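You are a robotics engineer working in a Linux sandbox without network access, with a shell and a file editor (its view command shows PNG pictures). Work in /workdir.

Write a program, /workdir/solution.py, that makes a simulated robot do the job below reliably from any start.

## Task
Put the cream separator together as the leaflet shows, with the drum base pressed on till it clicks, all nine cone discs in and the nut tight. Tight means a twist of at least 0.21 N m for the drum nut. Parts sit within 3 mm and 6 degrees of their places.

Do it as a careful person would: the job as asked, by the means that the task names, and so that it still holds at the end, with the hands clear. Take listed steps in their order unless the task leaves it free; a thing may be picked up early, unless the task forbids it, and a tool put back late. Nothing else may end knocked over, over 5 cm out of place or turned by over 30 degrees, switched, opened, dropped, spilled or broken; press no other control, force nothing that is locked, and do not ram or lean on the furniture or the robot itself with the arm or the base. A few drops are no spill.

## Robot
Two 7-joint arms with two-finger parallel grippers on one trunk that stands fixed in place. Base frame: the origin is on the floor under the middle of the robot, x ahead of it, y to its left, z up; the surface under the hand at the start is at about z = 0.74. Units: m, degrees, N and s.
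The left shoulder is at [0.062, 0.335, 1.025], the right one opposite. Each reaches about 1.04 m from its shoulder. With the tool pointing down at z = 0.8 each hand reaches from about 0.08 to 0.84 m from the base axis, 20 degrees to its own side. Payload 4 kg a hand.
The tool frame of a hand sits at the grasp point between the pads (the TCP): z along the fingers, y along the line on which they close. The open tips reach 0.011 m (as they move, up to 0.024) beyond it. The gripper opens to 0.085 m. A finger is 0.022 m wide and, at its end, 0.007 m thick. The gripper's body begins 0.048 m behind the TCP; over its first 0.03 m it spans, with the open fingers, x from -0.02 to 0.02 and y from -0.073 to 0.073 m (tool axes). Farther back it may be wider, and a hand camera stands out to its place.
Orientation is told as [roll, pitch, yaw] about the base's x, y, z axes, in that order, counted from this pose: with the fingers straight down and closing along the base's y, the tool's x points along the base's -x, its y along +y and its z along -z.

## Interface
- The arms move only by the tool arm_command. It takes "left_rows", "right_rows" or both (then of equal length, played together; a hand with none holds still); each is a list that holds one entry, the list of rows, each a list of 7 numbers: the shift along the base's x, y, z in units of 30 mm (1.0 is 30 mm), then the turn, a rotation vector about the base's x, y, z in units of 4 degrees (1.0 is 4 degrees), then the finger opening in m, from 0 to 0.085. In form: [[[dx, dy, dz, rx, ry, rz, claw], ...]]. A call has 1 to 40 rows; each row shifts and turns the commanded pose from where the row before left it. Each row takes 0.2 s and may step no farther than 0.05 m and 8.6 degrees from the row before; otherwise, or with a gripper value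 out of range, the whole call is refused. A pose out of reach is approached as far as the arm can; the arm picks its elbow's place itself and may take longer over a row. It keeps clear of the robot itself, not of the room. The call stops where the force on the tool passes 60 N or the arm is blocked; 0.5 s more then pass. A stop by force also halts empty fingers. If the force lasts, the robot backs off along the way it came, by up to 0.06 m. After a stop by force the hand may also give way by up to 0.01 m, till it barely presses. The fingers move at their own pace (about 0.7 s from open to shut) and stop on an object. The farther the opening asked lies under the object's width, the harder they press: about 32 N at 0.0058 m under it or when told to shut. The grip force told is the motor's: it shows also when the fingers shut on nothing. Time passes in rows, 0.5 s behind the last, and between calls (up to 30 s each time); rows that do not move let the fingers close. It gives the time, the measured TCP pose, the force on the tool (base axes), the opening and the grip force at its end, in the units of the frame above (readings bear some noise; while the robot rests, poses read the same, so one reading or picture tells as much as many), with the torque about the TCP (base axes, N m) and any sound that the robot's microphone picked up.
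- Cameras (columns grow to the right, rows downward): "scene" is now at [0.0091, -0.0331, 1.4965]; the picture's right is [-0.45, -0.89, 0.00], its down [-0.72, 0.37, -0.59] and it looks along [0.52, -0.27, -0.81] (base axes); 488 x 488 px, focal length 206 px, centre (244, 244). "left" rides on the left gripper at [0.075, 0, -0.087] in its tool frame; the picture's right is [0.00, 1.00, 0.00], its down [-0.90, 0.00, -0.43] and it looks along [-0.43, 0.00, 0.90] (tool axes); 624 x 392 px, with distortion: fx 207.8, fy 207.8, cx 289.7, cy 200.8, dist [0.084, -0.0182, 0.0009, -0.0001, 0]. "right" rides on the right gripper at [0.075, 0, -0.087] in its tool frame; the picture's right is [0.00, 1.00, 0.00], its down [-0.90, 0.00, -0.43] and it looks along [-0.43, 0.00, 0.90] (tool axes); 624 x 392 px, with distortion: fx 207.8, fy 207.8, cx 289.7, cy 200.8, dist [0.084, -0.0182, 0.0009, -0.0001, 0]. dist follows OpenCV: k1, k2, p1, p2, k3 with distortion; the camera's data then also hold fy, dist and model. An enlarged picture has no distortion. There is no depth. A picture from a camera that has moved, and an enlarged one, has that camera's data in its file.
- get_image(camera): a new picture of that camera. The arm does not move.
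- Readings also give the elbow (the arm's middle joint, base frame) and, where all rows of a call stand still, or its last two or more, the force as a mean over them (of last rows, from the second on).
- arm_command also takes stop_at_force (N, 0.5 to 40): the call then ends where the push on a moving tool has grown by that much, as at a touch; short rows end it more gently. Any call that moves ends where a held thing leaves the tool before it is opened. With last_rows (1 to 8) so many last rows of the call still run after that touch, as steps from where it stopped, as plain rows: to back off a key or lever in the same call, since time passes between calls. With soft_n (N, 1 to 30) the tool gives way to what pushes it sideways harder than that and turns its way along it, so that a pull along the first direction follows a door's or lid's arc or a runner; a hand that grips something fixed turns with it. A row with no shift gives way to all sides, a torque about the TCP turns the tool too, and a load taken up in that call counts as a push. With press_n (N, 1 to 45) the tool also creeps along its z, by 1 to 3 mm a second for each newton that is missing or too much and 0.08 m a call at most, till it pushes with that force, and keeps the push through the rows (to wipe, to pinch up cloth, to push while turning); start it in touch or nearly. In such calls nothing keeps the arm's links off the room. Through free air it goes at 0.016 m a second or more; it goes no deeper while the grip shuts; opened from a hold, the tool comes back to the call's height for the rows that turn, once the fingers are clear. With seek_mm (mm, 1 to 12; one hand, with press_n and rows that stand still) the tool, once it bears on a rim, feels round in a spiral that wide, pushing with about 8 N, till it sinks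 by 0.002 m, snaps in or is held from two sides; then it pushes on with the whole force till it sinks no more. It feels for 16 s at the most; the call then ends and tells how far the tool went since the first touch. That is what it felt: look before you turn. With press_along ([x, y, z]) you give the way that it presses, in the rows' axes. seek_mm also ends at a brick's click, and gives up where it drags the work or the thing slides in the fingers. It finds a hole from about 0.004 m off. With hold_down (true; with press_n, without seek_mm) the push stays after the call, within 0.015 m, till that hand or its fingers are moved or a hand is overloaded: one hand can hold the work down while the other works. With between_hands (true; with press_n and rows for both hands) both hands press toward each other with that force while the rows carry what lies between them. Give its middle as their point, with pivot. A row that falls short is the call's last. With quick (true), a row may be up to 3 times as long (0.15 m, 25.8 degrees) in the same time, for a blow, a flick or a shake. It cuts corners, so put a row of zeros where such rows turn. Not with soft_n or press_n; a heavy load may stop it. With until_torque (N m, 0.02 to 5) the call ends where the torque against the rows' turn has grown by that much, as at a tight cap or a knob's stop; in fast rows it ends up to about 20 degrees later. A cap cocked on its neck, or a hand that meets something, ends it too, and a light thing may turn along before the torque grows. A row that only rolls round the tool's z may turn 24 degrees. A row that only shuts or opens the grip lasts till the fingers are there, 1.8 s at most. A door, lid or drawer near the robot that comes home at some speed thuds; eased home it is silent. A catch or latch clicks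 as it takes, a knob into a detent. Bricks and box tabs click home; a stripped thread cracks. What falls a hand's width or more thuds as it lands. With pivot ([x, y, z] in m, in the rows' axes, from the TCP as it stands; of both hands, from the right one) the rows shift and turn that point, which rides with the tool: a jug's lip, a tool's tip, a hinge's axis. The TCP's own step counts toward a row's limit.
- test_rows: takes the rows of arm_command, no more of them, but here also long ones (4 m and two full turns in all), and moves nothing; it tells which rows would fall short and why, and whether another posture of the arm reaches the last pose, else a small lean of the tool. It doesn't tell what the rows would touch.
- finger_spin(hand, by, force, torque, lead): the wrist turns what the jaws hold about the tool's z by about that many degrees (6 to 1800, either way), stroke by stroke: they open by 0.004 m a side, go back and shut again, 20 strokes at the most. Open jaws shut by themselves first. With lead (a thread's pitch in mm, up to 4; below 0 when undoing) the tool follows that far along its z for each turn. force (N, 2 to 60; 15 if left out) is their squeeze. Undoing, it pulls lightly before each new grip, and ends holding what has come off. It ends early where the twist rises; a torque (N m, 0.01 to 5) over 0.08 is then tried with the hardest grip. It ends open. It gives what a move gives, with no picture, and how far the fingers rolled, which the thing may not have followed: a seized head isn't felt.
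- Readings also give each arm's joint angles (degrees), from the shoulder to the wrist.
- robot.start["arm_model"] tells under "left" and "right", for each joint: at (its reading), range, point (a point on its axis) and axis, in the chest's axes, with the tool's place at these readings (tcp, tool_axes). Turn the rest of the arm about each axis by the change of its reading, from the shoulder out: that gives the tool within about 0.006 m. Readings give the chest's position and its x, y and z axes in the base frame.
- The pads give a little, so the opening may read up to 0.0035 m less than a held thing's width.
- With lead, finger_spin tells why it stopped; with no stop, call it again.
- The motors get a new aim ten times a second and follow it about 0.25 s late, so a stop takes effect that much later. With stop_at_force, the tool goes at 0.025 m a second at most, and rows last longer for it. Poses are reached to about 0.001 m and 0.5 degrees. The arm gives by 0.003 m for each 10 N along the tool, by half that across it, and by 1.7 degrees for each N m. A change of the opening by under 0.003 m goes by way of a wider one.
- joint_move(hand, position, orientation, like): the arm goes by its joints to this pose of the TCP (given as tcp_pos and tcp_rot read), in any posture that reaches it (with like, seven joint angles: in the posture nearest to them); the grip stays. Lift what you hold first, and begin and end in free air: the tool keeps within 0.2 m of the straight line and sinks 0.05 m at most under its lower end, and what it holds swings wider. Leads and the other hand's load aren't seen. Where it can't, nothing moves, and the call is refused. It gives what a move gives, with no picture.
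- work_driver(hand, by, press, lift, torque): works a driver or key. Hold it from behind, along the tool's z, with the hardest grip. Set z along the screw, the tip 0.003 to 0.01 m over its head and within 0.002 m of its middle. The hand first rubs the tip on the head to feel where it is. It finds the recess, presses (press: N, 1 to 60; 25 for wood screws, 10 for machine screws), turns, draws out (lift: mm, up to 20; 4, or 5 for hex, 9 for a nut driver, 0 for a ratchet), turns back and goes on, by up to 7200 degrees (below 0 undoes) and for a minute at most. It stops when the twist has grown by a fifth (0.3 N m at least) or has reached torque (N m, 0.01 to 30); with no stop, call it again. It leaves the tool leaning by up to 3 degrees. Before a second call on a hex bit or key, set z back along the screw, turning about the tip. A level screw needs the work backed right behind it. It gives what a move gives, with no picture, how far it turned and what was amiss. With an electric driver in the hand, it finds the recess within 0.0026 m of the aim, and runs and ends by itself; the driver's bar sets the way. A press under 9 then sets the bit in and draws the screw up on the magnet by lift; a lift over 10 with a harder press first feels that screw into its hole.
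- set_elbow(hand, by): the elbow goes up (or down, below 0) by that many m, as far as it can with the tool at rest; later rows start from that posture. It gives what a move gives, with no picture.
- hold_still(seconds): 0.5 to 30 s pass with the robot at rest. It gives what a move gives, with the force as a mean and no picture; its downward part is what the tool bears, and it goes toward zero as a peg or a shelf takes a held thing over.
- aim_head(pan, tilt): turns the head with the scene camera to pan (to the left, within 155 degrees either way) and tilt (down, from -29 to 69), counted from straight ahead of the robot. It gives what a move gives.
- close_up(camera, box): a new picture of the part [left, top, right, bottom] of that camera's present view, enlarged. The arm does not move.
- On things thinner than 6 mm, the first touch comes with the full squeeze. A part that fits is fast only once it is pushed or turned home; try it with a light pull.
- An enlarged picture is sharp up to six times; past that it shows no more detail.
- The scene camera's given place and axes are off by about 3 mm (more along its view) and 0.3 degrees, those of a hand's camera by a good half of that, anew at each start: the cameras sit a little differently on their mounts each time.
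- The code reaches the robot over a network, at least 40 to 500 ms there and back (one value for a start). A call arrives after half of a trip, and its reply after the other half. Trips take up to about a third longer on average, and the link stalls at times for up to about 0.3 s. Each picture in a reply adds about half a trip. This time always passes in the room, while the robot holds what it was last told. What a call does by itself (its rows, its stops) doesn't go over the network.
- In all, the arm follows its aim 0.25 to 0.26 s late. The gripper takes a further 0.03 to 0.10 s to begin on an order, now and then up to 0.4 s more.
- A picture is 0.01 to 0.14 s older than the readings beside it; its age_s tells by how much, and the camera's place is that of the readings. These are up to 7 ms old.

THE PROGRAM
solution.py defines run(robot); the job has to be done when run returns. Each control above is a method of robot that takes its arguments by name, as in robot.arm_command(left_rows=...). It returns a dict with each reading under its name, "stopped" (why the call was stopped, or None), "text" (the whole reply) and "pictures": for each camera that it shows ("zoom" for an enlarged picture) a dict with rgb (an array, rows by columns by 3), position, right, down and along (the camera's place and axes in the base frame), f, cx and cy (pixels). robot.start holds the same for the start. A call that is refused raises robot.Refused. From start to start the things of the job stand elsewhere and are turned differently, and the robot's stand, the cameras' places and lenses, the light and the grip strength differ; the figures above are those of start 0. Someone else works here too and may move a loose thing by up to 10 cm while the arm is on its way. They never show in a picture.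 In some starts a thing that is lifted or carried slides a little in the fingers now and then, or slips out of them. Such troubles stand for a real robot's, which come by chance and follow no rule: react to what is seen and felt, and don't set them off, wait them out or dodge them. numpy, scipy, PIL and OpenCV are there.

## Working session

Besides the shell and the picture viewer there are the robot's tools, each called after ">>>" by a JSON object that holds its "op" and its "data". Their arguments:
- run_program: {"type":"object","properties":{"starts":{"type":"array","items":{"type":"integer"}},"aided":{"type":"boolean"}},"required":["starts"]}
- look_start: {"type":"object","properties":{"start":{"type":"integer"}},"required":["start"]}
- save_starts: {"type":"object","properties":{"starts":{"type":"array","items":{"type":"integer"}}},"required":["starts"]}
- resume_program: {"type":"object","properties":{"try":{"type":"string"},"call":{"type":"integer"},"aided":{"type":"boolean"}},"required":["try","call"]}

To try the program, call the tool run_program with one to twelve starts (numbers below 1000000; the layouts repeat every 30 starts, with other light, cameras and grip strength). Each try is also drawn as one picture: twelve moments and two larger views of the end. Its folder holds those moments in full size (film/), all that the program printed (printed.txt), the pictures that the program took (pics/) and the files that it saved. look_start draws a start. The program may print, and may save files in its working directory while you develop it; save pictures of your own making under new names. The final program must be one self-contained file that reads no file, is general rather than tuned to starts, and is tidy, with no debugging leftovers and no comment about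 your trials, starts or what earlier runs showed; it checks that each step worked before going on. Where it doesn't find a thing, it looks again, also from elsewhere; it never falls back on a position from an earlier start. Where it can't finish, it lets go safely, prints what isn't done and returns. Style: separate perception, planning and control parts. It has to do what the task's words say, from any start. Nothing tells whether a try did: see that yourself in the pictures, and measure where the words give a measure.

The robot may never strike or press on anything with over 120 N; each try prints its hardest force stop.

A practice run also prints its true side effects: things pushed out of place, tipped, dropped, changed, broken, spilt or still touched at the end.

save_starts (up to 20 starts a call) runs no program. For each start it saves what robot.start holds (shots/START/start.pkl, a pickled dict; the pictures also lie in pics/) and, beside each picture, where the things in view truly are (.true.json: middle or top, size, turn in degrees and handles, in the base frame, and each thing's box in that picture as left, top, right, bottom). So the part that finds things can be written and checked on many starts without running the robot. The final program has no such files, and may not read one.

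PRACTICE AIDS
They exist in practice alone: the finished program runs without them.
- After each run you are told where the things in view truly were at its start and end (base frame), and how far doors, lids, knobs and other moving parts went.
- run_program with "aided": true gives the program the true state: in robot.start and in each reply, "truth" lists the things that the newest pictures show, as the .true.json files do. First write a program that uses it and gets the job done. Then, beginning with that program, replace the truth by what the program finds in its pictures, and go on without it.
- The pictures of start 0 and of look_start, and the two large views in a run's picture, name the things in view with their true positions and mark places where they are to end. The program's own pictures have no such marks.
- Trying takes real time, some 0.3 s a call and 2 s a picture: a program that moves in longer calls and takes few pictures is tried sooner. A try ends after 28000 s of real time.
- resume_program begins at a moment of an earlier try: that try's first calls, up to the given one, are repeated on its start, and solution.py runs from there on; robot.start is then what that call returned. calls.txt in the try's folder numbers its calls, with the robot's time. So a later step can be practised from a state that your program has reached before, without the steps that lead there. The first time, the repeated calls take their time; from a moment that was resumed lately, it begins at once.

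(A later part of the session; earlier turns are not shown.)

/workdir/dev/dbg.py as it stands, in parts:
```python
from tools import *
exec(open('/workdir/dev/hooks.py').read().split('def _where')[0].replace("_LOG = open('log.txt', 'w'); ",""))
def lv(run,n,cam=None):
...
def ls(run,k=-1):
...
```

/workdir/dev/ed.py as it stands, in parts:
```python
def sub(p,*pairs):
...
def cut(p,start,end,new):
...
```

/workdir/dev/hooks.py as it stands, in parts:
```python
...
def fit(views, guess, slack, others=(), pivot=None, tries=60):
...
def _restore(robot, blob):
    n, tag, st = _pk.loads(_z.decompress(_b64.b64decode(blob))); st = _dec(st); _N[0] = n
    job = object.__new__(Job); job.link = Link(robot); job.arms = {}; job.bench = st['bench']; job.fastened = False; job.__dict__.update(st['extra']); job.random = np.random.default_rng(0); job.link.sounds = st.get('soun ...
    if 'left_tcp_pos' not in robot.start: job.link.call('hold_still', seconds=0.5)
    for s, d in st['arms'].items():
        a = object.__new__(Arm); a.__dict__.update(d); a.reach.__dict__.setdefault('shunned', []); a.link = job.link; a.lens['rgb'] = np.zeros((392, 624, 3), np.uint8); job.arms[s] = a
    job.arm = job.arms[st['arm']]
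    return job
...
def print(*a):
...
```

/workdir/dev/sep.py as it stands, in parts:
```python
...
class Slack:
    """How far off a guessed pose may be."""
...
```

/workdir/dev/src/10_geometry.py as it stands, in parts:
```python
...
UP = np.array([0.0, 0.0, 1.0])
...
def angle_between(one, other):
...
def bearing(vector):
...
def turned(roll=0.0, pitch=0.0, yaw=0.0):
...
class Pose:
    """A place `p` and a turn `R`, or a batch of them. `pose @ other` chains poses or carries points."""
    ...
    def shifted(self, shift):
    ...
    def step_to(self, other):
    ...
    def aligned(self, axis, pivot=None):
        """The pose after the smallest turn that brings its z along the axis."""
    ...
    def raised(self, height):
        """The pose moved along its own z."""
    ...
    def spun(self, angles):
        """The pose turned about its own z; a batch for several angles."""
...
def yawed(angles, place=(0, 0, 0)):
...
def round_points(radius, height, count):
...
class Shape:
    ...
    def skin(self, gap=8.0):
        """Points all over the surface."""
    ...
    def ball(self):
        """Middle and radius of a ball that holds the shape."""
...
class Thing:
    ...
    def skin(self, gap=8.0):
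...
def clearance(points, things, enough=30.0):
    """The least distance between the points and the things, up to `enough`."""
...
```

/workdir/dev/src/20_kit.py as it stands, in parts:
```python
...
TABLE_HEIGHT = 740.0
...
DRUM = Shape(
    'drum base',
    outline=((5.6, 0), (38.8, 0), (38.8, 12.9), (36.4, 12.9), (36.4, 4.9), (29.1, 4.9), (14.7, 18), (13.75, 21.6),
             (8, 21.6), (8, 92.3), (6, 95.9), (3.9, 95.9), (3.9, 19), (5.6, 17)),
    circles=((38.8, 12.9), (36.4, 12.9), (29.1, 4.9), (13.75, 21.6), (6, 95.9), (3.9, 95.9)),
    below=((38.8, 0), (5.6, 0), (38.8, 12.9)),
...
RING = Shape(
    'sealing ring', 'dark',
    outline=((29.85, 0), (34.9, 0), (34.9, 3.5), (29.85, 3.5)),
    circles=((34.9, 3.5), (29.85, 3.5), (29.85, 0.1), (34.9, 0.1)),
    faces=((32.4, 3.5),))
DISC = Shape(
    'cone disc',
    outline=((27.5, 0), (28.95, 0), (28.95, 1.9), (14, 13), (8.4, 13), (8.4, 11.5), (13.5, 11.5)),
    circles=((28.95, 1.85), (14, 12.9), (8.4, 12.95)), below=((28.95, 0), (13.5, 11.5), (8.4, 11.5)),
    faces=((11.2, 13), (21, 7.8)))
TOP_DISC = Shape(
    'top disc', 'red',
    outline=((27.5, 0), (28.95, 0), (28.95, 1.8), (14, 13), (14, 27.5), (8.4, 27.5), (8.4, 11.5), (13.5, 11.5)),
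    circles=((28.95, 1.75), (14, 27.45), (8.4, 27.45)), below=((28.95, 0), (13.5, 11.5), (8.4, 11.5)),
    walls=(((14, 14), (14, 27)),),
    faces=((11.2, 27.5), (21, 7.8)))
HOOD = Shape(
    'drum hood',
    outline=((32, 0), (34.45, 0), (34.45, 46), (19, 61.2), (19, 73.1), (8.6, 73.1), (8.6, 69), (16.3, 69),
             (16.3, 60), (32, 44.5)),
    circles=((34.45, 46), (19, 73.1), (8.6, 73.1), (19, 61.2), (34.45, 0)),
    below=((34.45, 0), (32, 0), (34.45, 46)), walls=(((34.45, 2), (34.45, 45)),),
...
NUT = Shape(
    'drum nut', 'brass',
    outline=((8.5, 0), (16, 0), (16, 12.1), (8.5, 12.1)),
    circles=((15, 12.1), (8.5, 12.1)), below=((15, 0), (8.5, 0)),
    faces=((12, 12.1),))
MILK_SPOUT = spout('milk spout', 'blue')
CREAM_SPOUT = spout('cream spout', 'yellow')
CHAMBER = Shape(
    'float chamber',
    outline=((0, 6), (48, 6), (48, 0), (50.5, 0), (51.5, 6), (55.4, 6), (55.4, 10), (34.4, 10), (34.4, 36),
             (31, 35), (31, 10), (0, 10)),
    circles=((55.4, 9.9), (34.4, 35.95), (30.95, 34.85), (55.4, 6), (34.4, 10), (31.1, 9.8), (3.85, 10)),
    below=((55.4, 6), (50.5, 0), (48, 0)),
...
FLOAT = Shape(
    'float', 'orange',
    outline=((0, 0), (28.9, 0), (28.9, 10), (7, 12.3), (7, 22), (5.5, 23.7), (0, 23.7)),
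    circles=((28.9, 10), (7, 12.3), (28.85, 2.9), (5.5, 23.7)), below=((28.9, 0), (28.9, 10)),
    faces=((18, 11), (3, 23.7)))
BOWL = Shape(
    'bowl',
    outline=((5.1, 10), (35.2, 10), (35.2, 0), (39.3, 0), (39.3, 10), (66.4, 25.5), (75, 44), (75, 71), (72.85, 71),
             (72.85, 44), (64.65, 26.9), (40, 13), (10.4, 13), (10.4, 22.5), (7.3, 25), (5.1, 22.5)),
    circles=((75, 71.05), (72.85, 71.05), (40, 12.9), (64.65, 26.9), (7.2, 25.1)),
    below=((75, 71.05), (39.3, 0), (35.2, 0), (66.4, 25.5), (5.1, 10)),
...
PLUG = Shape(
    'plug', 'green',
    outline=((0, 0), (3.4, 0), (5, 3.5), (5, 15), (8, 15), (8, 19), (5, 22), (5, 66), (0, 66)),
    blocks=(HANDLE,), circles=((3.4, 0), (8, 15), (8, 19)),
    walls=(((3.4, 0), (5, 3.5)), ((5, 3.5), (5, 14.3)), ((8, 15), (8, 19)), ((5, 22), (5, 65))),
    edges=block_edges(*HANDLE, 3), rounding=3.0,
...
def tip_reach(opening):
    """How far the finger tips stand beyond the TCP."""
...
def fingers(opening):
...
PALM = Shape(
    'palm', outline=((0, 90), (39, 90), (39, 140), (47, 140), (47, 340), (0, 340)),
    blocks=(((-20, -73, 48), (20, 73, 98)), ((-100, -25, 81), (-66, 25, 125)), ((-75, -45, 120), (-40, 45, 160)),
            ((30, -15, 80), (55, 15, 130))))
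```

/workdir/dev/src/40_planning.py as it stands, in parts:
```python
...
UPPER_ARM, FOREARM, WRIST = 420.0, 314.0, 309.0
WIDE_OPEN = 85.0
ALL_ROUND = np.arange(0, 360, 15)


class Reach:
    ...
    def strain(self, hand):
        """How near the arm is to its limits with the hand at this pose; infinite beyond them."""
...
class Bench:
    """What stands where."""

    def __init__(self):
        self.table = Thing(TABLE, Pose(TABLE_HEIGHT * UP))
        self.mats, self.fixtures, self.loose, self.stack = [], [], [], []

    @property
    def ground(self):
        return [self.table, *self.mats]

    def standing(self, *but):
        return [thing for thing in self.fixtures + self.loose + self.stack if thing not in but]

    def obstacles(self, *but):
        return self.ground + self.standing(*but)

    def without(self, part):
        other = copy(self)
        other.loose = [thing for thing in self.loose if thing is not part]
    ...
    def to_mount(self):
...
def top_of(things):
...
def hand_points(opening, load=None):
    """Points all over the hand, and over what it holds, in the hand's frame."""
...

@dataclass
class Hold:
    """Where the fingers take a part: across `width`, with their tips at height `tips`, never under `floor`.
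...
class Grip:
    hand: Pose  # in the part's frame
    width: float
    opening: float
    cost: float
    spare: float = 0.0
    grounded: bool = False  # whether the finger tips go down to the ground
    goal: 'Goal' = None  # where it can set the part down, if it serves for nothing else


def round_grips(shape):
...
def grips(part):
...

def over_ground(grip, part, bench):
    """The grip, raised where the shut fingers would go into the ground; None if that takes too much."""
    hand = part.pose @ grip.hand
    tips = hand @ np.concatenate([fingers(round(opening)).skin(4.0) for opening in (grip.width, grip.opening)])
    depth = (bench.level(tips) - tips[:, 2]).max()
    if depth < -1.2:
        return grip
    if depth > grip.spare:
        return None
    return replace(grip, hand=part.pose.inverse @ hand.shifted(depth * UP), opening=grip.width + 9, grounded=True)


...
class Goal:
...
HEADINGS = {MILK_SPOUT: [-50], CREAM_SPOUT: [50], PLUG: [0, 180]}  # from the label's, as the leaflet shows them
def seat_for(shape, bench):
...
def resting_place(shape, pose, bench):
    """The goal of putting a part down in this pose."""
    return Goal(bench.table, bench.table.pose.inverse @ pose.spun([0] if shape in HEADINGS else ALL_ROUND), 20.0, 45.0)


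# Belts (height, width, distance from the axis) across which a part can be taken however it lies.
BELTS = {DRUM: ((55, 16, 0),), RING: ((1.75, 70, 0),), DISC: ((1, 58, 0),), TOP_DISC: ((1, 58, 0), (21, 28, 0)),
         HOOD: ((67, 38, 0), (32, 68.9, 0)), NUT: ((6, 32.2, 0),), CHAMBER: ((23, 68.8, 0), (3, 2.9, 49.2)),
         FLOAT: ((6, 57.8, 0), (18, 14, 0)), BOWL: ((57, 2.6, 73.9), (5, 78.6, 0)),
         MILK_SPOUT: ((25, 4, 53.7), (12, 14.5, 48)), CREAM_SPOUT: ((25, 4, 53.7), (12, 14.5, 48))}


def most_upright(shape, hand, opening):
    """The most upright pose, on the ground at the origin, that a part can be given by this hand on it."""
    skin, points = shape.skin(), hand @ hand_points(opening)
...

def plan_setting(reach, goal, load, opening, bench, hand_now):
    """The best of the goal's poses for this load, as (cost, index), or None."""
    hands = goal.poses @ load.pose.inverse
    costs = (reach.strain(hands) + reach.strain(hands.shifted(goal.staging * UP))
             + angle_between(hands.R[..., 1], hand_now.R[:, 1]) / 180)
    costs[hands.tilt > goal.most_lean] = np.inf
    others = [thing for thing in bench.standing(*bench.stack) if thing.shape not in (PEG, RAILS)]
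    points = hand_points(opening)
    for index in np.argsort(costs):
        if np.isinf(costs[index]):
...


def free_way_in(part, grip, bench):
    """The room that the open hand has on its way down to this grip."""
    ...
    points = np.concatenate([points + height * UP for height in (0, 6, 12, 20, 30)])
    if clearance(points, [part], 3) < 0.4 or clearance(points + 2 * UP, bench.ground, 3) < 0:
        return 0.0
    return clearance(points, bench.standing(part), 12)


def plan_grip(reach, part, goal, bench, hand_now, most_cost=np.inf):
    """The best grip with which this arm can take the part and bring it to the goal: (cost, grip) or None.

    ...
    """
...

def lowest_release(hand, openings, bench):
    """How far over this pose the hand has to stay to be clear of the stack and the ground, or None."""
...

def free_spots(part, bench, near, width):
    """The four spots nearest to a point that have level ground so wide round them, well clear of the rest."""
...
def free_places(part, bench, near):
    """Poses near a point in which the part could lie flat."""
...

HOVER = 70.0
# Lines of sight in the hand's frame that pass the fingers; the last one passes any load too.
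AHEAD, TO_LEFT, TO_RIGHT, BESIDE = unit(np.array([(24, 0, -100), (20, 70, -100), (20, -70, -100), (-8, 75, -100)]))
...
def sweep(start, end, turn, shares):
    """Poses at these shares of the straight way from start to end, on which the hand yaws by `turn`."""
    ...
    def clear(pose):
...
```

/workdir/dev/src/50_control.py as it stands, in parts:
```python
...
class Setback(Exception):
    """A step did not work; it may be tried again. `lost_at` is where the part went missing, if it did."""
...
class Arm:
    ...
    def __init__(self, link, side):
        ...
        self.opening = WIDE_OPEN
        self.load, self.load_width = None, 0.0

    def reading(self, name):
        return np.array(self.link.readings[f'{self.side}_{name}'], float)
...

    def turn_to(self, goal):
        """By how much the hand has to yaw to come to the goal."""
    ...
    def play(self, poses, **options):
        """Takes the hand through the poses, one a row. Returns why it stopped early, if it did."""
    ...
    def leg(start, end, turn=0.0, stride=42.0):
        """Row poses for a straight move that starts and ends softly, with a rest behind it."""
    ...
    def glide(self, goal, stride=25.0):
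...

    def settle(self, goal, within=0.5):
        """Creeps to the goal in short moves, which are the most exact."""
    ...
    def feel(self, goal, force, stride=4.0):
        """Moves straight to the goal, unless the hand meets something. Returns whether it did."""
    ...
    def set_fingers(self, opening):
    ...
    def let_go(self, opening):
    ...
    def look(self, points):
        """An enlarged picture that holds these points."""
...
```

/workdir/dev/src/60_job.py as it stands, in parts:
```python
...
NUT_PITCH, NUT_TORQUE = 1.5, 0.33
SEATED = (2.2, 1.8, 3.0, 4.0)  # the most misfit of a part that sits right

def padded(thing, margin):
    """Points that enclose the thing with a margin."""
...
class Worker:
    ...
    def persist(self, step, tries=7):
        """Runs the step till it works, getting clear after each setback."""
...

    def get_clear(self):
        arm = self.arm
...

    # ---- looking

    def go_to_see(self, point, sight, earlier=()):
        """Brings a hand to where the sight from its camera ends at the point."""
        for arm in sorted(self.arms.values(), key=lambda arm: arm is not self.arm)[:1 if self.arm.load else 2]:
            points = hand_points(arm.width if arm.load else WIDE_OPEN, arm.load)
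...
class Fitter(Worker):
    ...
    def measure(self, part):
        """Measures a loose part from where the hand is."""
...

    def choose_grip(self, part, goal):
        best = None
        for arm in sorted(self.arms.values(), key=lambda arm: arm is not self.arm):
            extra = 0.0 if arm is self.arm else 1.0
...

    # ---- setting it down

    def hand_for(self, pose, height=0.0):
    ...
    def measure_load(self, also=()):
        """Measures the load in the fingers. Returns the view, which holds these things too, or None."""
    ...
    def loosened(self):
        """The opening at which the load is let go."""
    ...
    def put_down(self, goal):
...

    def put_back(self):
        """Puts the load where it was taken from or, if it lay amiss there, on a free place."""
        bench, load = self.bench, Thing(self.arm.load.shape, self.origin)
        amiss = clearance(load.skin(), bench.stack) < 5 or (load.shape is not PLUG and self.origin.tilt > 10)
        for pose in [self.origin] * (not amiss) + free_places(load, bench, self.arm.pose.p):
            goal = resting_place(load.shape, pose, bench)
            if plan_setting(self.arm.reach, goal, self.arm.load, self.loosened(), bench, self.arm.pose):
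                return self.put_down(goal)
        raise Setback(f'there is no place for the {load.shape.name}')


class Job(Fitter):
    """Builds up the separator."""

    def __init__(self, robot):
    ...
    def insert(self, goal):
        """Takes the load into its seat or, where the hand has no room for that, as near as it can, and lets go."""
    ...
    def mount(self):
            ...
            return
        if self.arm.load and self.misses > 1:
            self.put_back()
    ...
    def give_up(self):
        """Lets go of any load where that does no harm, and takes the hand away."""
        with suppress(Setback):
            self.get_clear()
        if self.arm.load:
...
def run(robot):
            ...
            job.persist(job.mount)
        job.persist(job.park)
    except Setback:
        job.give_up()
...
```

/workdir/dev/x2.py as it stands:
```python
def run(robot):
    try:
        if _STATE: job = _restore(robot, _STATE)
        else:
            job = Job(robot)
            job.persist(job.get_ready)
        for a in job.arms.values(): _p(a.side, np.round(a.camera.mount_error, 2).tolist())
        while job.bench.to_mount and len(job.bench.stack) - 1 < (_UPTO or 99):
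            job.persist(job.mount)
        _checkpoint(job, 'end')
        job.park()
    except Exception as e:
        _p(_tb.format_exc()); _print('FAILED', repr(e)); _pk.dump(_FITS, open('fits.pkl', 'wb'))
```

```bash
cd /workdir/dev; cat > /tmp/e.py <<'EOF'
import sys; sys.path.insert(0,'/workdir/dev')
from ed import *
sub('src/40_planning.py',
('''    goal: 'Goal' = None  # where it can set the part down, if it serves for nothing else
''',''),
('''@dataclass
class Hold:''','''def hand_body(hand, opening):
    return [Thing(fingers(round(opening)), hand), Thing(PALM, hand)]


@dataclass
class Hold:'''))
cut('src/40_planning.py','# Belts (height','def plan_setting(','')
sub('src/40_planning.py',
('''@dataclass
class Grip:''','''# Belts (height, width, distance from the axis) across which a part can be taken however it lies.
BELTS = {DRUM: ((40, 16, 0), (6, 77.6, 0)), RING: ((1.75, 70, 0),), DISC: ((1, 58, 0),), TOP_DISC: ((1, 58, 0),),
         HOOD: ((10, 68.9, 0), (30, 68.9, 0)), NUT: ((6, 32.2, 0),), CHAMBER: ((23, 68.8, 0), (1.5, 2.9, 49.4)),
         FLOAT: ((3, 57.8, 0),), BOWL: ((57, 2.6, 73.9), (4, 78.6, 0)),
         MILK_SPOUT: ((25, 4, 53.7), (10, 14.5, 48)), CREAM_SPOUT: ((25, 4, 53.7), (10, 14.5, 48))}


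@dataclass
class Grip:'''),
('''def over_ground(''','''def belt_grips(part):
    """Grips from above on a part that has fallen over."""
    for (height, width, off_axis), lean, depth in product(BELTS[part.shape], range(-180, 180, 15), (4, 8)):
        for side, yaw in product({off_axis, -off_axis}, ALL_ROUND + bearing(part.pose.R[2])):
            hand = Pose().spun(yaw) @ Pose((0, side, height), turned(pitch=lean)).raised(tip_reach(width) - depth)
            lean_there, skew = (part.pose @ hand).tilt, abs((part.pose @ hand).R[2, 1])
            if lean_there < 50 and skew < 0.7:
                yield Grip(hand, width, min(width + 12, WIDE_OPEN), lean_there / 30 + skew + 4 / depth, spare=2.0)


def over_ground('''),
('''    if clearance(points, [part], 3) < 0.4 or clearance(points + 2 * UP, bench.ground, 3) < 0:
''','''    if (clearance(points, [part], 3) < 0.4 or clearance(points + 2 * UP, bench.ground, 3) < 0
            or clearance(part.pose @ grip.hand @ fingers(round(grip.width)).skin(4.0), [part], 3) < -1.6):
'''))
cut('src/40_planning.py','def plan_grip(','def lowest_release(','''def ranked(reach, part, candidates, hand_now):
    """The grips that this arm can reach, as (cost, grip), the easiest first."""
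    hands = [part.pose @ grip.hand for grip in candidates]
    hands = Pose([hand.p for hand in hands], [hand.R for hand in hands])
    costs = ([grip.cost for grip in candidates] + reach.strain(hands) + reach.strain(hands.shifted(HOVER * UP))
             + angle_between(hands.R[..., 1], hand_now.R[:, 1]) / 180)
    return [(costs[index], candidates[index]) for index in np.argsort(costs) if np.isfinite(costs[index])]


def plan_grip(reach, part, goal, bench, hand_now, most_cost=np.inf):
    """The best grip with which this arm can take the part and bring it to the goal: (cost, grip) or None."""
    bench, best = bench.without(part), None
    for cost, grip in ranked(reach, part, list(grips(part)), hand_now):
        if cost >= most_cost:
            break
        grip = over_ground(grip, part, bench)
        setting = grip and plan_setting(reach, goal, Thing(part.shape, grip.hand.inverse), grip.width + 8, bench,
                                        part.pose @ grip.hand)
        if setting and cost + setting[0] < most_cost:
            room = free_way_in(part, grip, bench)
            if room > 1.5 and cost + setting[0] + 6 / room - 0.5 < most_cost:
                most_cost = cost + setting[0] + 6 / room - 0.5
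                best = most_cost, grip
    return best


def can_swing(reach, hand, points, bench):
    """Whether the hand can turn about its TCP from upright to this pose."""
    poses = sweep(hand.aligned(UP), hand, 0, np.linspace(0, 1, 13))
    return (all(np.isfinite(reach.strain(pose)) for pose in poses)
            and all(clearance(pose @ points, bench.obstacles(), 21) > 20 for pose in poses[::-2]))


def meeting_poses(giver, taker, giving, taking):
    """Poses of a part in the air at which two arms can reach these hand poses on it, the easiest first."""
    level = Pose().aligned(taking.axis - giving.axis).R.T
    side = np.sign(taker.shoulder[1])
    turns = np.array([turned(yaw=yaw) @ turned(roll=-90 * side) @ turned(yaw=spin) @ level
                      for yaw, spin in product((-25, 0, 25), ALL_ROUND)])
    places = np.array(list(product((380, 470), (-240, -120, 0, 120), (900, 980, 1060, 1140))))
    poses = Pose(np.repeat(places, len(turns), axis=0), np.tile(turns, (len(places), 1, 1)))
    costs = poses.p[:, 2] / 150
    for reach, hands in ((giver, poses @ giving), (taker, poses @ taking)):
        costs = costs + reach.strain(hands) + reach.strain(hands.raised(WITHDRAWN))
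        costs[hands.tilt > 105] = np.inf
    return [poses[index] for index in np.argsort(costs)[:150] if np.isfinite(costs[index])]


def plan_handover(giver, taker, load, width, goal, bench):
    """Where the load is passed on, and the other hand's grip that gets it to the goal: (pose, grip) or None."""
    giving, options = load.pose.inverse, []
    for grip in round_grips(load.shape):
        points = grip.hand @ np.concatenate([hand_points(grip.opening), fingers(round(grip.width)).skin(4.0)])
        ways = [points + back * way for back in (0, 15, 40) for way in (grip.hand.axis, -giving.axis)]
        room = clearance(np.concatenate(ways), hand_body(giving, width) + hand_body(giving, width + 10), 15)
        if room > 4:
            options.append((grip.cost + 20 / room, grip))
    onward = (grip for _, grip in sorted(options, key=lambda option: option[0])
              if plan_setting(taker, goal, Thing(load.shape, grip.hand.inverse), grip.width + 8, bench, Pose()))
    for grip in islice(onward, 6):
        for pose in meeting_poses(giver, taker, giving, grip.hand):
            if all(can_swing(reach, (pose @ hand).raised(back), hand_points(70, Thing(load.shape, hand.inverse)), bench)
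                   for (reach, hand), back in product(((giver, giving), (taker, grip.hand)), (0, WITHDRAWN))):
                return pose, grip
    return None


def plan_rescue(giver, taker, part, goal, bench, hand_now):
    """A grip with which one arm can take a fallen part and pass it to the other: (cost, grip) or None."""
    bench, options = bench.without(part), []
    for cost, grip in ranked(giver, part, list(belt_grips(part)), hand_now):
        grip = over_ground(grip, part, bench)
        room = free_way_in(part, grip, bench) if grip else 0.0
        if room > 1.5:
            options.append((cost + 6 / room, grip))
        if len(options) > 20:
            break
    for cost, grip in sorted(options, key=lambda option: option[0])[::4]:
        if plan_handover(giver, taker, Thing(part.shape, grip.hand.inverse), grip.width, goal, bench):
            return cost, grip
    return None


''')
sub('src/40_planning.py',
("HOVER = 70.0\n",""),
("WIDE_OPEN = 85.0\n","WIDE_OPEN = 85.0\nHOVER = 70.0  # how far off a part the hand has its last look at it\nWITHDRAWN = 130.0  # how far off the other hand it turns on its side for a handover\n"))
cut('src/40_planning.py','def free_spots(','# Lines of sight','''def free_places(part, attitude, bench, near):
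    """Poses with this attitude in which the part could lie well clear of the rest, at four places near a point."""
    lying = Pose(-attitude @ part.shape.ball[0] * (part.shape is PLUG), attitude)
    lying.p[2] = -(part.shape.skin() @ attitude[2]).min()
    width = np.hypot(*(lying @ part.shape.skin())[:, :2].T).max() + 6
    outline = cv2.convexHull(np.concatenate([mat.skin(100.0) for mat in bench.mats])[:, :2].astype(np.float32))

    def free(spot):
        cover = spot + np.concatenate([round_points(radius, 10, 24) for radius in (width, width / 2, 0)])
        return (cv2.pointPolygonTest(outline, tuple(spot[:2]), True) > width and (bench.level(cover) == spot[2]).all()
                and clearance(cover, bench.standing(part), 40) > 20)

    spots = sorted(bench.spots(near, 480.0, 30.0), key=lambda spot: np.linalg.norm(spot - near))
    return [yawed(heading, spot) @ lying for spot in islice(filter(free, spots), 0, 8, 2)
            for heading in (ALL_ROUND[::2] if part.shape in HEADINGS or lying.tilt > 10 else [0])]


def at_rest(part):
    """The attitude in which a part is laid down."""
    if part.shape is PLUG:
        return turned(pitch=92.7) @ turned(yaw=180 * (part.pose.R[2, 0] > 0))
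    return np.eye(3)


''')
sub('src/40_planning.py',
("pose.spun([0] if shape in HEADINGS else ALL_ROUND), 20.0, 45.0)","pose.spun(spins), 20.0, 45.0)"),
('''putting a part down in this pose."""
''','''putting a part down in this pose."""
    spins = [0] if shape in HEADINGS or pose.tilt > 10 else ALL_ROUND
'''))
sub('src/50_control.py',
('''        self.load, self.load_width = None, 0.0
''','''        self.load, self.load_width = None, 0.0
        self.swung = False  # whether the hand is turned on its side for a handover
'''),
('''    def turn_to(''','''    @property
    def body(self):
        return hand_body(self.pose, self.width) + ([Thing(self.load.shape, self.load_pose)] if self.load else [])

    def turn_to('''),
('''    def settle(''','''    def swing_to(self, goal, obstacles):
        """Goes to the goal's place upright, and turns on its side there."""
        self.travel(goal.aligned(UP), obstacles)
        self.swung = True
        self.glide(goal)

    def swing_back(self):
        if self.swung:
            if not self.load:
                self.play(self.leg(self.aim, self.aim.raised(WITHDRAWN), stride=15.0))
            self.glide(self.aim.aligned(UP))
            self.swung = False

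    def settle('''))
cut('src/60_job.py','    def get_clear(','    # ---- looking','''    def other(self, arm):
        return next(other for other in self.arms.values() if other is not arm)

    def get_clear(self):
        for arm in self.arms.values():
            if not arm.load and arm.width < WIDE_OPEN - 4 and (arm is self.arm or arm.swung):
                arm.set_fingers(arm.width + 4)
        self.use(next((arm for arm in self.arms.values() if arm.load), self.arm))
        self.arm.swing_back()
        self.rise()

    def rise(self):
        """Lifts the hand, and its load, straight up out of whatever stands round it."""
        arm = self.arm
        near = [thing for thing in self.bench.loose + self.bench.stack
                if np.linalg.norm((thing.middle - arm.pose.p)[:2]) < thing.radius + 60]
        height = max(top_of(near + [self.bench.table]), TABLE_HEIGHT + 45) + 20 - (arm.pose @ arm.points)[:, 2].min()
        if height > 0:
            arm.glide(arm.aim.shifted(height * UP), stride=15.0)

    def obstacles(self, arm):
        return self.bench.obstacles() + self.other(arm).body

    def travel(self, goal):
        self.arm.travel(goal, self.obstacles(self.arm))

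    def park(self, arm):
        aside = yawed(130 * arm.sign, (290, 660 * arm.sign, 1150))
        if np.linalg.norm(arm.pose.p - aside.p) > 30:
            arm.swing_back()
            arm.travel(aside, self.obstacles(arm))

    def use(self, arm):
        """Makes this the working arm."""
        self.park(self.other(arm))
        self.arm = arm

''')
cut('src/60_job.py','    def choose_grip(','    # ---- setting it down','''    def choose_grip(self, part, goal, to_pass_on):
        best = None
        for arm in (self.arm, self.other(self.arm)):
            extra = 0.0 if arm is self.arm else 1.0
            if to_pass_on:
                plan = plan_rescue(arm.reach, self.other(arm).reach, part, goal, self.bench, arm.pose)
            else:
                plan = plan_grip(arm.reach, part, goal, self.bench, arm.pose, best[0] - extra if best else np.inf)
            if plan and (best is None or plan[0] + extra < best[0]):
                best = plan[0] + extra, arm, plan[1]
        return best and best[1:]

    def line_up(self, part, goal, to_pass_on=False):
        """Brings a hand over the part and measures it. Returns a grip that will do for the goal, or None."""
        for looks in range(3):
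            choice = self.choose_grip(part, goal, to_pass_on)
            if choice is None:
                return None
            arm, grip = choice
            over = (part.pose @ grip.hand).shifted(HOVER * UP)
            if looks and arm is self.arm and np.abs(arm.pose.step_to(over)).max() < 22:
                break
            self.use(arm)
            arm.opening = max(grip.opening, 70.0)
            self.travel(over)
            self.measure(part)
        return grip

    def grasp(self, arm, part, grip, way):
        """Comes in against this way and shuts the fingers on the part."""
        hand = part.pose @ grip.hand
        arm.opening = grip.opening
        arm.glide(hand.shifted((HOVER - 15) * way))
        arm.reach.shunned.append(hand)
        if arm.feel(hand.shifted(4 * grip.grounded * way), 5.0, stride=5.0) and (arm.pose.p - hand.p) @ way > 5:
            raise Setback(f'the hand met something near the {part.shape.name}')
        if grip.grounded:
            arm.settle(hand.shifted(4 * way))
            arm.feel(hand.shifted(-5 * way), 2.5, stride=1.5)
        arm.set_fingers(grip.width - 8)
        if abs(arm.width - grip.width) > 3:
            arm.set_fingers(grip.opening)
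            raise Setback(f'the fingers missed the {part.shape.name}')
        arm.reach.shunned.clear()
        arm.load, arm.load_width = Thing(part.shape, arm.pose.inverse @ part.pose), arm.width

    def take(self, part, grip):
        self.grasp(self.arm, part, grip, UP)
        self.origin, self.misses = part.pose, 0
        self.bench.loose.remove(part)

    def fetch(self, part, goal):
        """Gets the part into a hand that can bring it to the goal."""
        grip = self.line_up(part, goal)
        if grip is None:
            self.go_to_see(part.middle, (150 + part.radius) * AHEAD)
            self.measure(part)
            grip = self.line_up(part, goal)
        if grip is None and part.shape in BELTS and part.pose.tilt > 25:
            return self.turn_over(part, goal)
        if grip is None:
            part = self.lay_elsewhere(part, goal)
            grip = self.line_up(part, goal)
        if grip is None:
            raise Setback(f'no grip gets the {part.shape.name} to its seat')
        return self.take(part, grip)

    def lay_elsewhere(self, part, goal):
        """Lays the part where a grip gets it on to the goal. Returns it as it lies there."""
        bench = self.bench.without(part)
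        for near, most_cost in product((part.middle, bench.stack[0].middle), (3.0, 6.0)):
            for pose in free_places(part, at_rest(part), bench, near):
                rest, moved = resting_place(part.shape, pose, bench), Thing(part.shape, pose)
                onward = (plan_grip(arm.reach, moved, goal, bench, arm.pose, most_cost) for arm in self.arms.values())
                grip = any(onward) and self.line_up(part, rest)
                if grip:
                    self.take(part, grip)
                    return self.put_down(rest)
        raise Setback(f'there is no way to take the {part.shape.name}')

    def turn_over(self, part, goal):
        """Takes a fallen part with one hand and passes it to the other, for its seat or else for a free place."""
        places = free_places(part, at_rest(part), self.bench, self.bench.stack[0].middle)
        for onward in [goal] + [resting_place(part.shape, pose, self.bench) for pose in places[:1]]:
            grip = self.line_up(part, onward, to_pass_on=True)
            if grip:
                self.take(part, grip)
                self.misses = MOST_MISSES
                self.pass_on(onward)
                self.misses = 0
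                return None if onward is goal else self.fetch(self.put_down(onward), goal)
        raise Setback(f'there is no way to turn the {part.shape.name} over')

    def pass_on(self, goal):
        giver, taker = self.arm, self.other(self.arm)
        self.rise()
        self.measure_load()
        plan = plan_handover(giver.reach, taker.reach, giver.load, giver.width, goal, self.bench)
        if plan is None:
            raise Setback(f'the {giver.load.shape.name} cannot be passed on')
        pose, grip = plan
        taker.opening = max(grip.opening, 70.0)
        giver.swing_to(self.hand_for(pose), self.obstacles(giver))
        taker.swing_to((pose @ grip.hand).raised(WITHDRAWN), self.obstacles(taker))
        taker.glide((pose @ grip.hand).raised(HOVER))
        part = Thing(giver.load.shape, giver.load_pose)
        found = fit([taker.look(padded(part, 16))], part, Slack(3, 3, 4), giver.body[:2], tries=200)
        if not found.good:
            raise Setback(f'the {part.shape.name} is not to be seen in the other hand')
        part.pose = found.pose
        self.grasp(taker, part, grip, (part.pose @ grip.hand).axis)
        giver.let_go(giver.width + 10)
        self.use(taker)
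        taker.swing_back()

''')
cut('src/60_job.py','    def put_back(','class Job','''    def put_back(self):
        """Puts the load where it was taken from or, if it lay amiss there, on a free place."""
        arm, bench, part = self.arm, self.bench, Thing(self.arm.load.shape, self.origin)
        amiss = clearance(part.skin(), bench.stack) < 5 or angle_between(at_rest(part)[2], part.pose.R[2]) > 10
        elsewhere = (pose for attitude in (at_rest(part), part.pose.R)
                     for pose in free_places(part, attitude, bench, arm.pose.p))
        for pose in chain([] if amiss else [part.pose], elsewhere, [part.pose]):
            goal = resting_place(part.shape, pose, bench)
            if plan_setting(arm.reach, goal, arm.load, self.loosened(), bench, arm.pose):
                return self.put_down(goal)
        raise Setback(f'there is no place for the {part.shape.name}')


''')
sub('src/60_job.py',
("SEATED = (","MOST_MISSES = 2  # after which a part is put down and taken anew\nSEATED = ("),
("self.arm.load and self.misses > 1:","self.arm.load and self.misses >= MOST_MISSES:"),
('''        with suppress(Setback):
            self.park()''','''        with suppress(Setback):
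            self.park(self.arm)'''),
("        job.persist(job.park)\n","        job.persist(lambda: job.park(job.arm))\n"),
("for arm in sorted(self.arms.values(), key=lambda arm: arm is not self.arm)[:1 if self.arm.load else 2]:","for arm in (self.arm, self.other(self.arm))[:1 if self.arm.load else 2]:"),
("for arm in sorted(self.arms.values(), key=lambda arm: arm is not self.arm):","for arm in (self.arm, self.other(self.arm)):"))
sub('x2.py',("job.park()","job.park(job.arm)"))
sub('hooks.py',("a.reach.__dict__.setdefault('shunned', []);","a.reach.__dict__.setdefault('shunned', []); a.__dict__.setdefault('swung', False);"))
EOF
python3 /tmp/e.py; python3 build.py; cat > t6.py <<'EOF'
from dbg import *
import time
np.set_printoptions(precision=0,suppress=True,linewidth=200)
rng=np.random.default_rng(1)
sts=[ls('019_start7',k) for k in range(21)]
for k,shape,tilts in ((2,DISC,(180,180,180)),(7,DISC,(180,180,60)),(0,DRUM,(112,112)),(0,TOP_DISC,(180,120)),(0,HOOD,(90,90,180)),(0,NUT,(90,)),(0,MILK_SPOUT,(180,180)),(0,CHAMBER,(180,)),(0,FLOAT,(150,)),(0,BOWL,(180,60))):
  for tilt in tilts:
    st=ls('019_start7',k or [i for i,s in enumerate(sts) if s['bench'].to_mount[0] is shape][0]); b=st['bench']
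    part=min([p for p in b.loose if p.shape is shape],key=lambda p:np.linalg.norm(p.pose.p-b.stack[0].pose.p))
    b.loose.remove(part); goal=seat_for(shape,b)
    while True:
        sp=b.stack[0].pose.p+np.r_[rng.uniform(-170,170,2),0]; sp[2]=b.level(sp)
        pose=Pose(R=turned(pitch=tilt,yaw=rng.uniform(0,360))); pose=pose.shifted(sp-(pose@shape.skin())[:,2].min()*UP); part=Thing(shape,pose)
        if clearance(part.skin(),b.standing())>1 and clearance(part.skin(),b.ground)>-1: break
    b.loose.append(part); A=st['arms']
    for s,o in (('left','right'),('right','left')):
        t=time.time(); r=plan_rescue(A[s]['reach'],A[o]['reach'],part,goal,b,A[s]['aim']); dt=time.time()-t
        if r:
            g=r[1]; h=part.pose@g.hand; pose,g2=plan_handover(A[s]['reach'],A[o]['reach'],Thing(shape,g.hand.inverse),g.width,goal,b.without(part))
            print(shape.name,tilt,sp,s,'%.1fs'%dt,round(r[0],2),'w',g.width,'pick lean',round(h.tilt),pose.p,round((pose@g.hand).tilt),round((pose@g2.hand).tilt),'lean2',round(g2.hand.tilt))
        else: print(shape.name,tilt,sp,s,'%.1fs'%dt,None)
EOF
python3 t6.py
```

```text
cone disc 180 [507. -70. 748.] left 1.9s 1.03 w 58 pick lean 0 [380.   0. 900.] 90 90 lean2 0
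cone disc 180 [507. -70. 748.] right 2.0s 1.05 w 58 pick lean 0 [380.   0. 900.] 85 85 lean2 10
cone disc 180 [ 343. -137.  748.] left 1.9s 1.02 w 58 pick lean 0 [380.   0. 900.] 90 90 lean2 0
cone disc 180 [ 343. -137.  748.] right 1.7s 1.38 w 58 pick lean 0 [470.   0. 980.] 89 89 lean2 10
cone disc 180 [ 445. -125.  748.] left 3.5s 1.65 w 58 pick lean 15 [470.   0. 980.] 90 90 lean2 0
cone disc 180 [ 445. -125.  748.] right 2.2s 1.57 w 58 pick lean 0 [380.   0. 900.] 85 85 lean2 10
cone disc 180 [ 487. -348.  748.] left 5.8s 4.83 w 58 pick lean 45 [470. 120. 900.] 71 71 lean2 0
cone disc 180 [ 487. -348.  748.] right 4.3s 1.48 w 58 pick lean 0 [470.   0. 980.] 89 89 lean2 10
cone disc 180 [ 402. -304.  740.] left 2.7s 3.1 w 58 pick lean 15 [380. 120. 900.] 85 85 lean2 0
cone disc 180 [ 402. -304.  740.] right 2.5s 1.86 w 58 pick lean 0 [470.   0. 980.] 89 89 lean2 10
cone disc 60 [ 597. -185.  740.] left 0.4s None
cone disc 60 [ 597. -185.  740.] right 4.1s NoneTraceback (most recent call last):
  File "/workdir/dev/t6.py", line 8, in <module>
    st=ls('019_start7',k or [i for i,s in enumerate(sts) if s['bench'].to_mount[0] is shape][0]); b=st['bench']
                                                            ~~~~~~~~~~~~~~~~~~~^^^
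IndexError: tuple index out of range
```

```bash
cd /workdir/dev; sed -i "s/if s\['bench'\].to_mount\[0\] is shape/if s['bench'].to_mount[:1]==(shape,)/; s/((2,DISC,(180,180,180)),(7,DISC,(180,180,60)),/((7,DISC,(60,120)),/; s/(0,NUT,(90,)),/(12,NUT,(90,)),/" t6.py; python3 t6.py
```

```text
cone disc 60 [507. -70. 748.] left 10.0s 3.44 w 58 pick lean 30 [ 380.  120. 1060.] 52 52 lean2 0
cone disc 60 [507. -70. 748.] right 9.4s None
cone disc 120 [ 656. -287.  740.] left 0.3s None
cone disc 120 [ 656. -287.  740.] right 2.0s 2.28 w 58 pick lean 0 [470.   0. 900.] 62 62 lean2 10
drum base 112 [ 342. -137.  748.] left 1.0s 1.5 w 77.6 pick lean 7 [380. 120. 900.] 58 58 lean2 0
drum base 112 [ 342. -137.  748.] right 0.9s 1.48 w 77.6 pick lean 8 [470.   0. 900.] 69 69 lean2 10
drum base 112 [ 445. -125.  748.] left 1.0s 1.96 w 77.6 pick lean 7 [380. 120. 900.] 58 58 lean2 0
drum base 112 [ 445. -125.  748.] right 1.1s 1.57 w 16 pick lean 7 [380.   0. 900.] 54 54 lean2 10
top disc 180 [ 487. -348.  748.] left 3.5s 3.86 w 58 pick lean 45 [470. 120. 900.] 79 79 lean2 0
top disc 180 [ 487. -348.  748.] right 4.0s 1.63 w 58 pick lean 0 [380.   0. 900.] 91 91 lean2 10
top disc 120 [ 402. -304.  740.] left 2.2s 2.25 w 58 pick lean 19 [470. 120. 900.] 84 84 lean2 0
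top disc 120 [ 402. -304.  740.] right 1.7s 1.49 w 58 pick lean 0 [470.   0. 900.] 63 63 lean2 10
drum hood 90 [ 347. -214.  740.] left 1.5s 1.2 w 68.9 pick lean 0 [470. 120. 900.] 47 47 lean2 0
drum hood 90 [ 347. -214.  740.] right 1.2s 2.19 w 68.9 pick lean 0 [ 380. -120.  900.] 56 56 lean2 10
drum hood 90 [ 354. -176.  740.] left 1.1s 1.02 w 68.9 pick lean 0 [380.   0. 900.] 52 52 lean2 0
drum hood 90 [ 354. -176.  740.] right 1.5s 1.7 w 68.9 pick lean 0 [ 380. -120.  900.] 56 56 lean2 10
drum hood 180 [ 383. -115.  748.] left 2.2s 1.02 w 68.9 pick lean 0 [380.   0. 900.] 90 90 lean2 0
drum hood 180 [ 383. -115.  748.] right 1.1s 1.05 w 68.9 pick lean 0 [470. 120. 900.] 86 86 lean2 10Traceback (most recent call last):
  File "/workdir/dev/t6.py", line 9, in <module>
    part=min([p for p in b.loose if p.shape is shape],key=lambda p:np.linalg.norm(p.pose.p-b.stack[0].pose.p))
ValueError: min() iterable argument is empty
```

```bash
cd /workdir/dev; wc -l src/*.py; ls; ls ../runs | tail -5
```

```text
   248 src/10_geometry.py
   141 src/20_kit.py
   201 src/30_perception.py
   257 src/32_search.py
   476 src/40_planning.py
   216 src/50_control.py
   640 src/60_job.py
  2179 total
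ba.py
ba1.py
ba2.py
ba3.py
ba4.py
build.py
dbg.py
e1.py
ed.py
h2.py
hooks.py
hough.py
lg.sh
lib0.py
m2.py
m3.py
m4.py
m5.py
mont.py
nonut.py
sep.py
src
survey_test.py
t.py
t2.py
t3.py
t4.py
t5.py
t6.py
tools.py
x1.py
x2.py
x3.py
x4.py
017_start5
017_start6
018_start5
019_start6
019_start7
```

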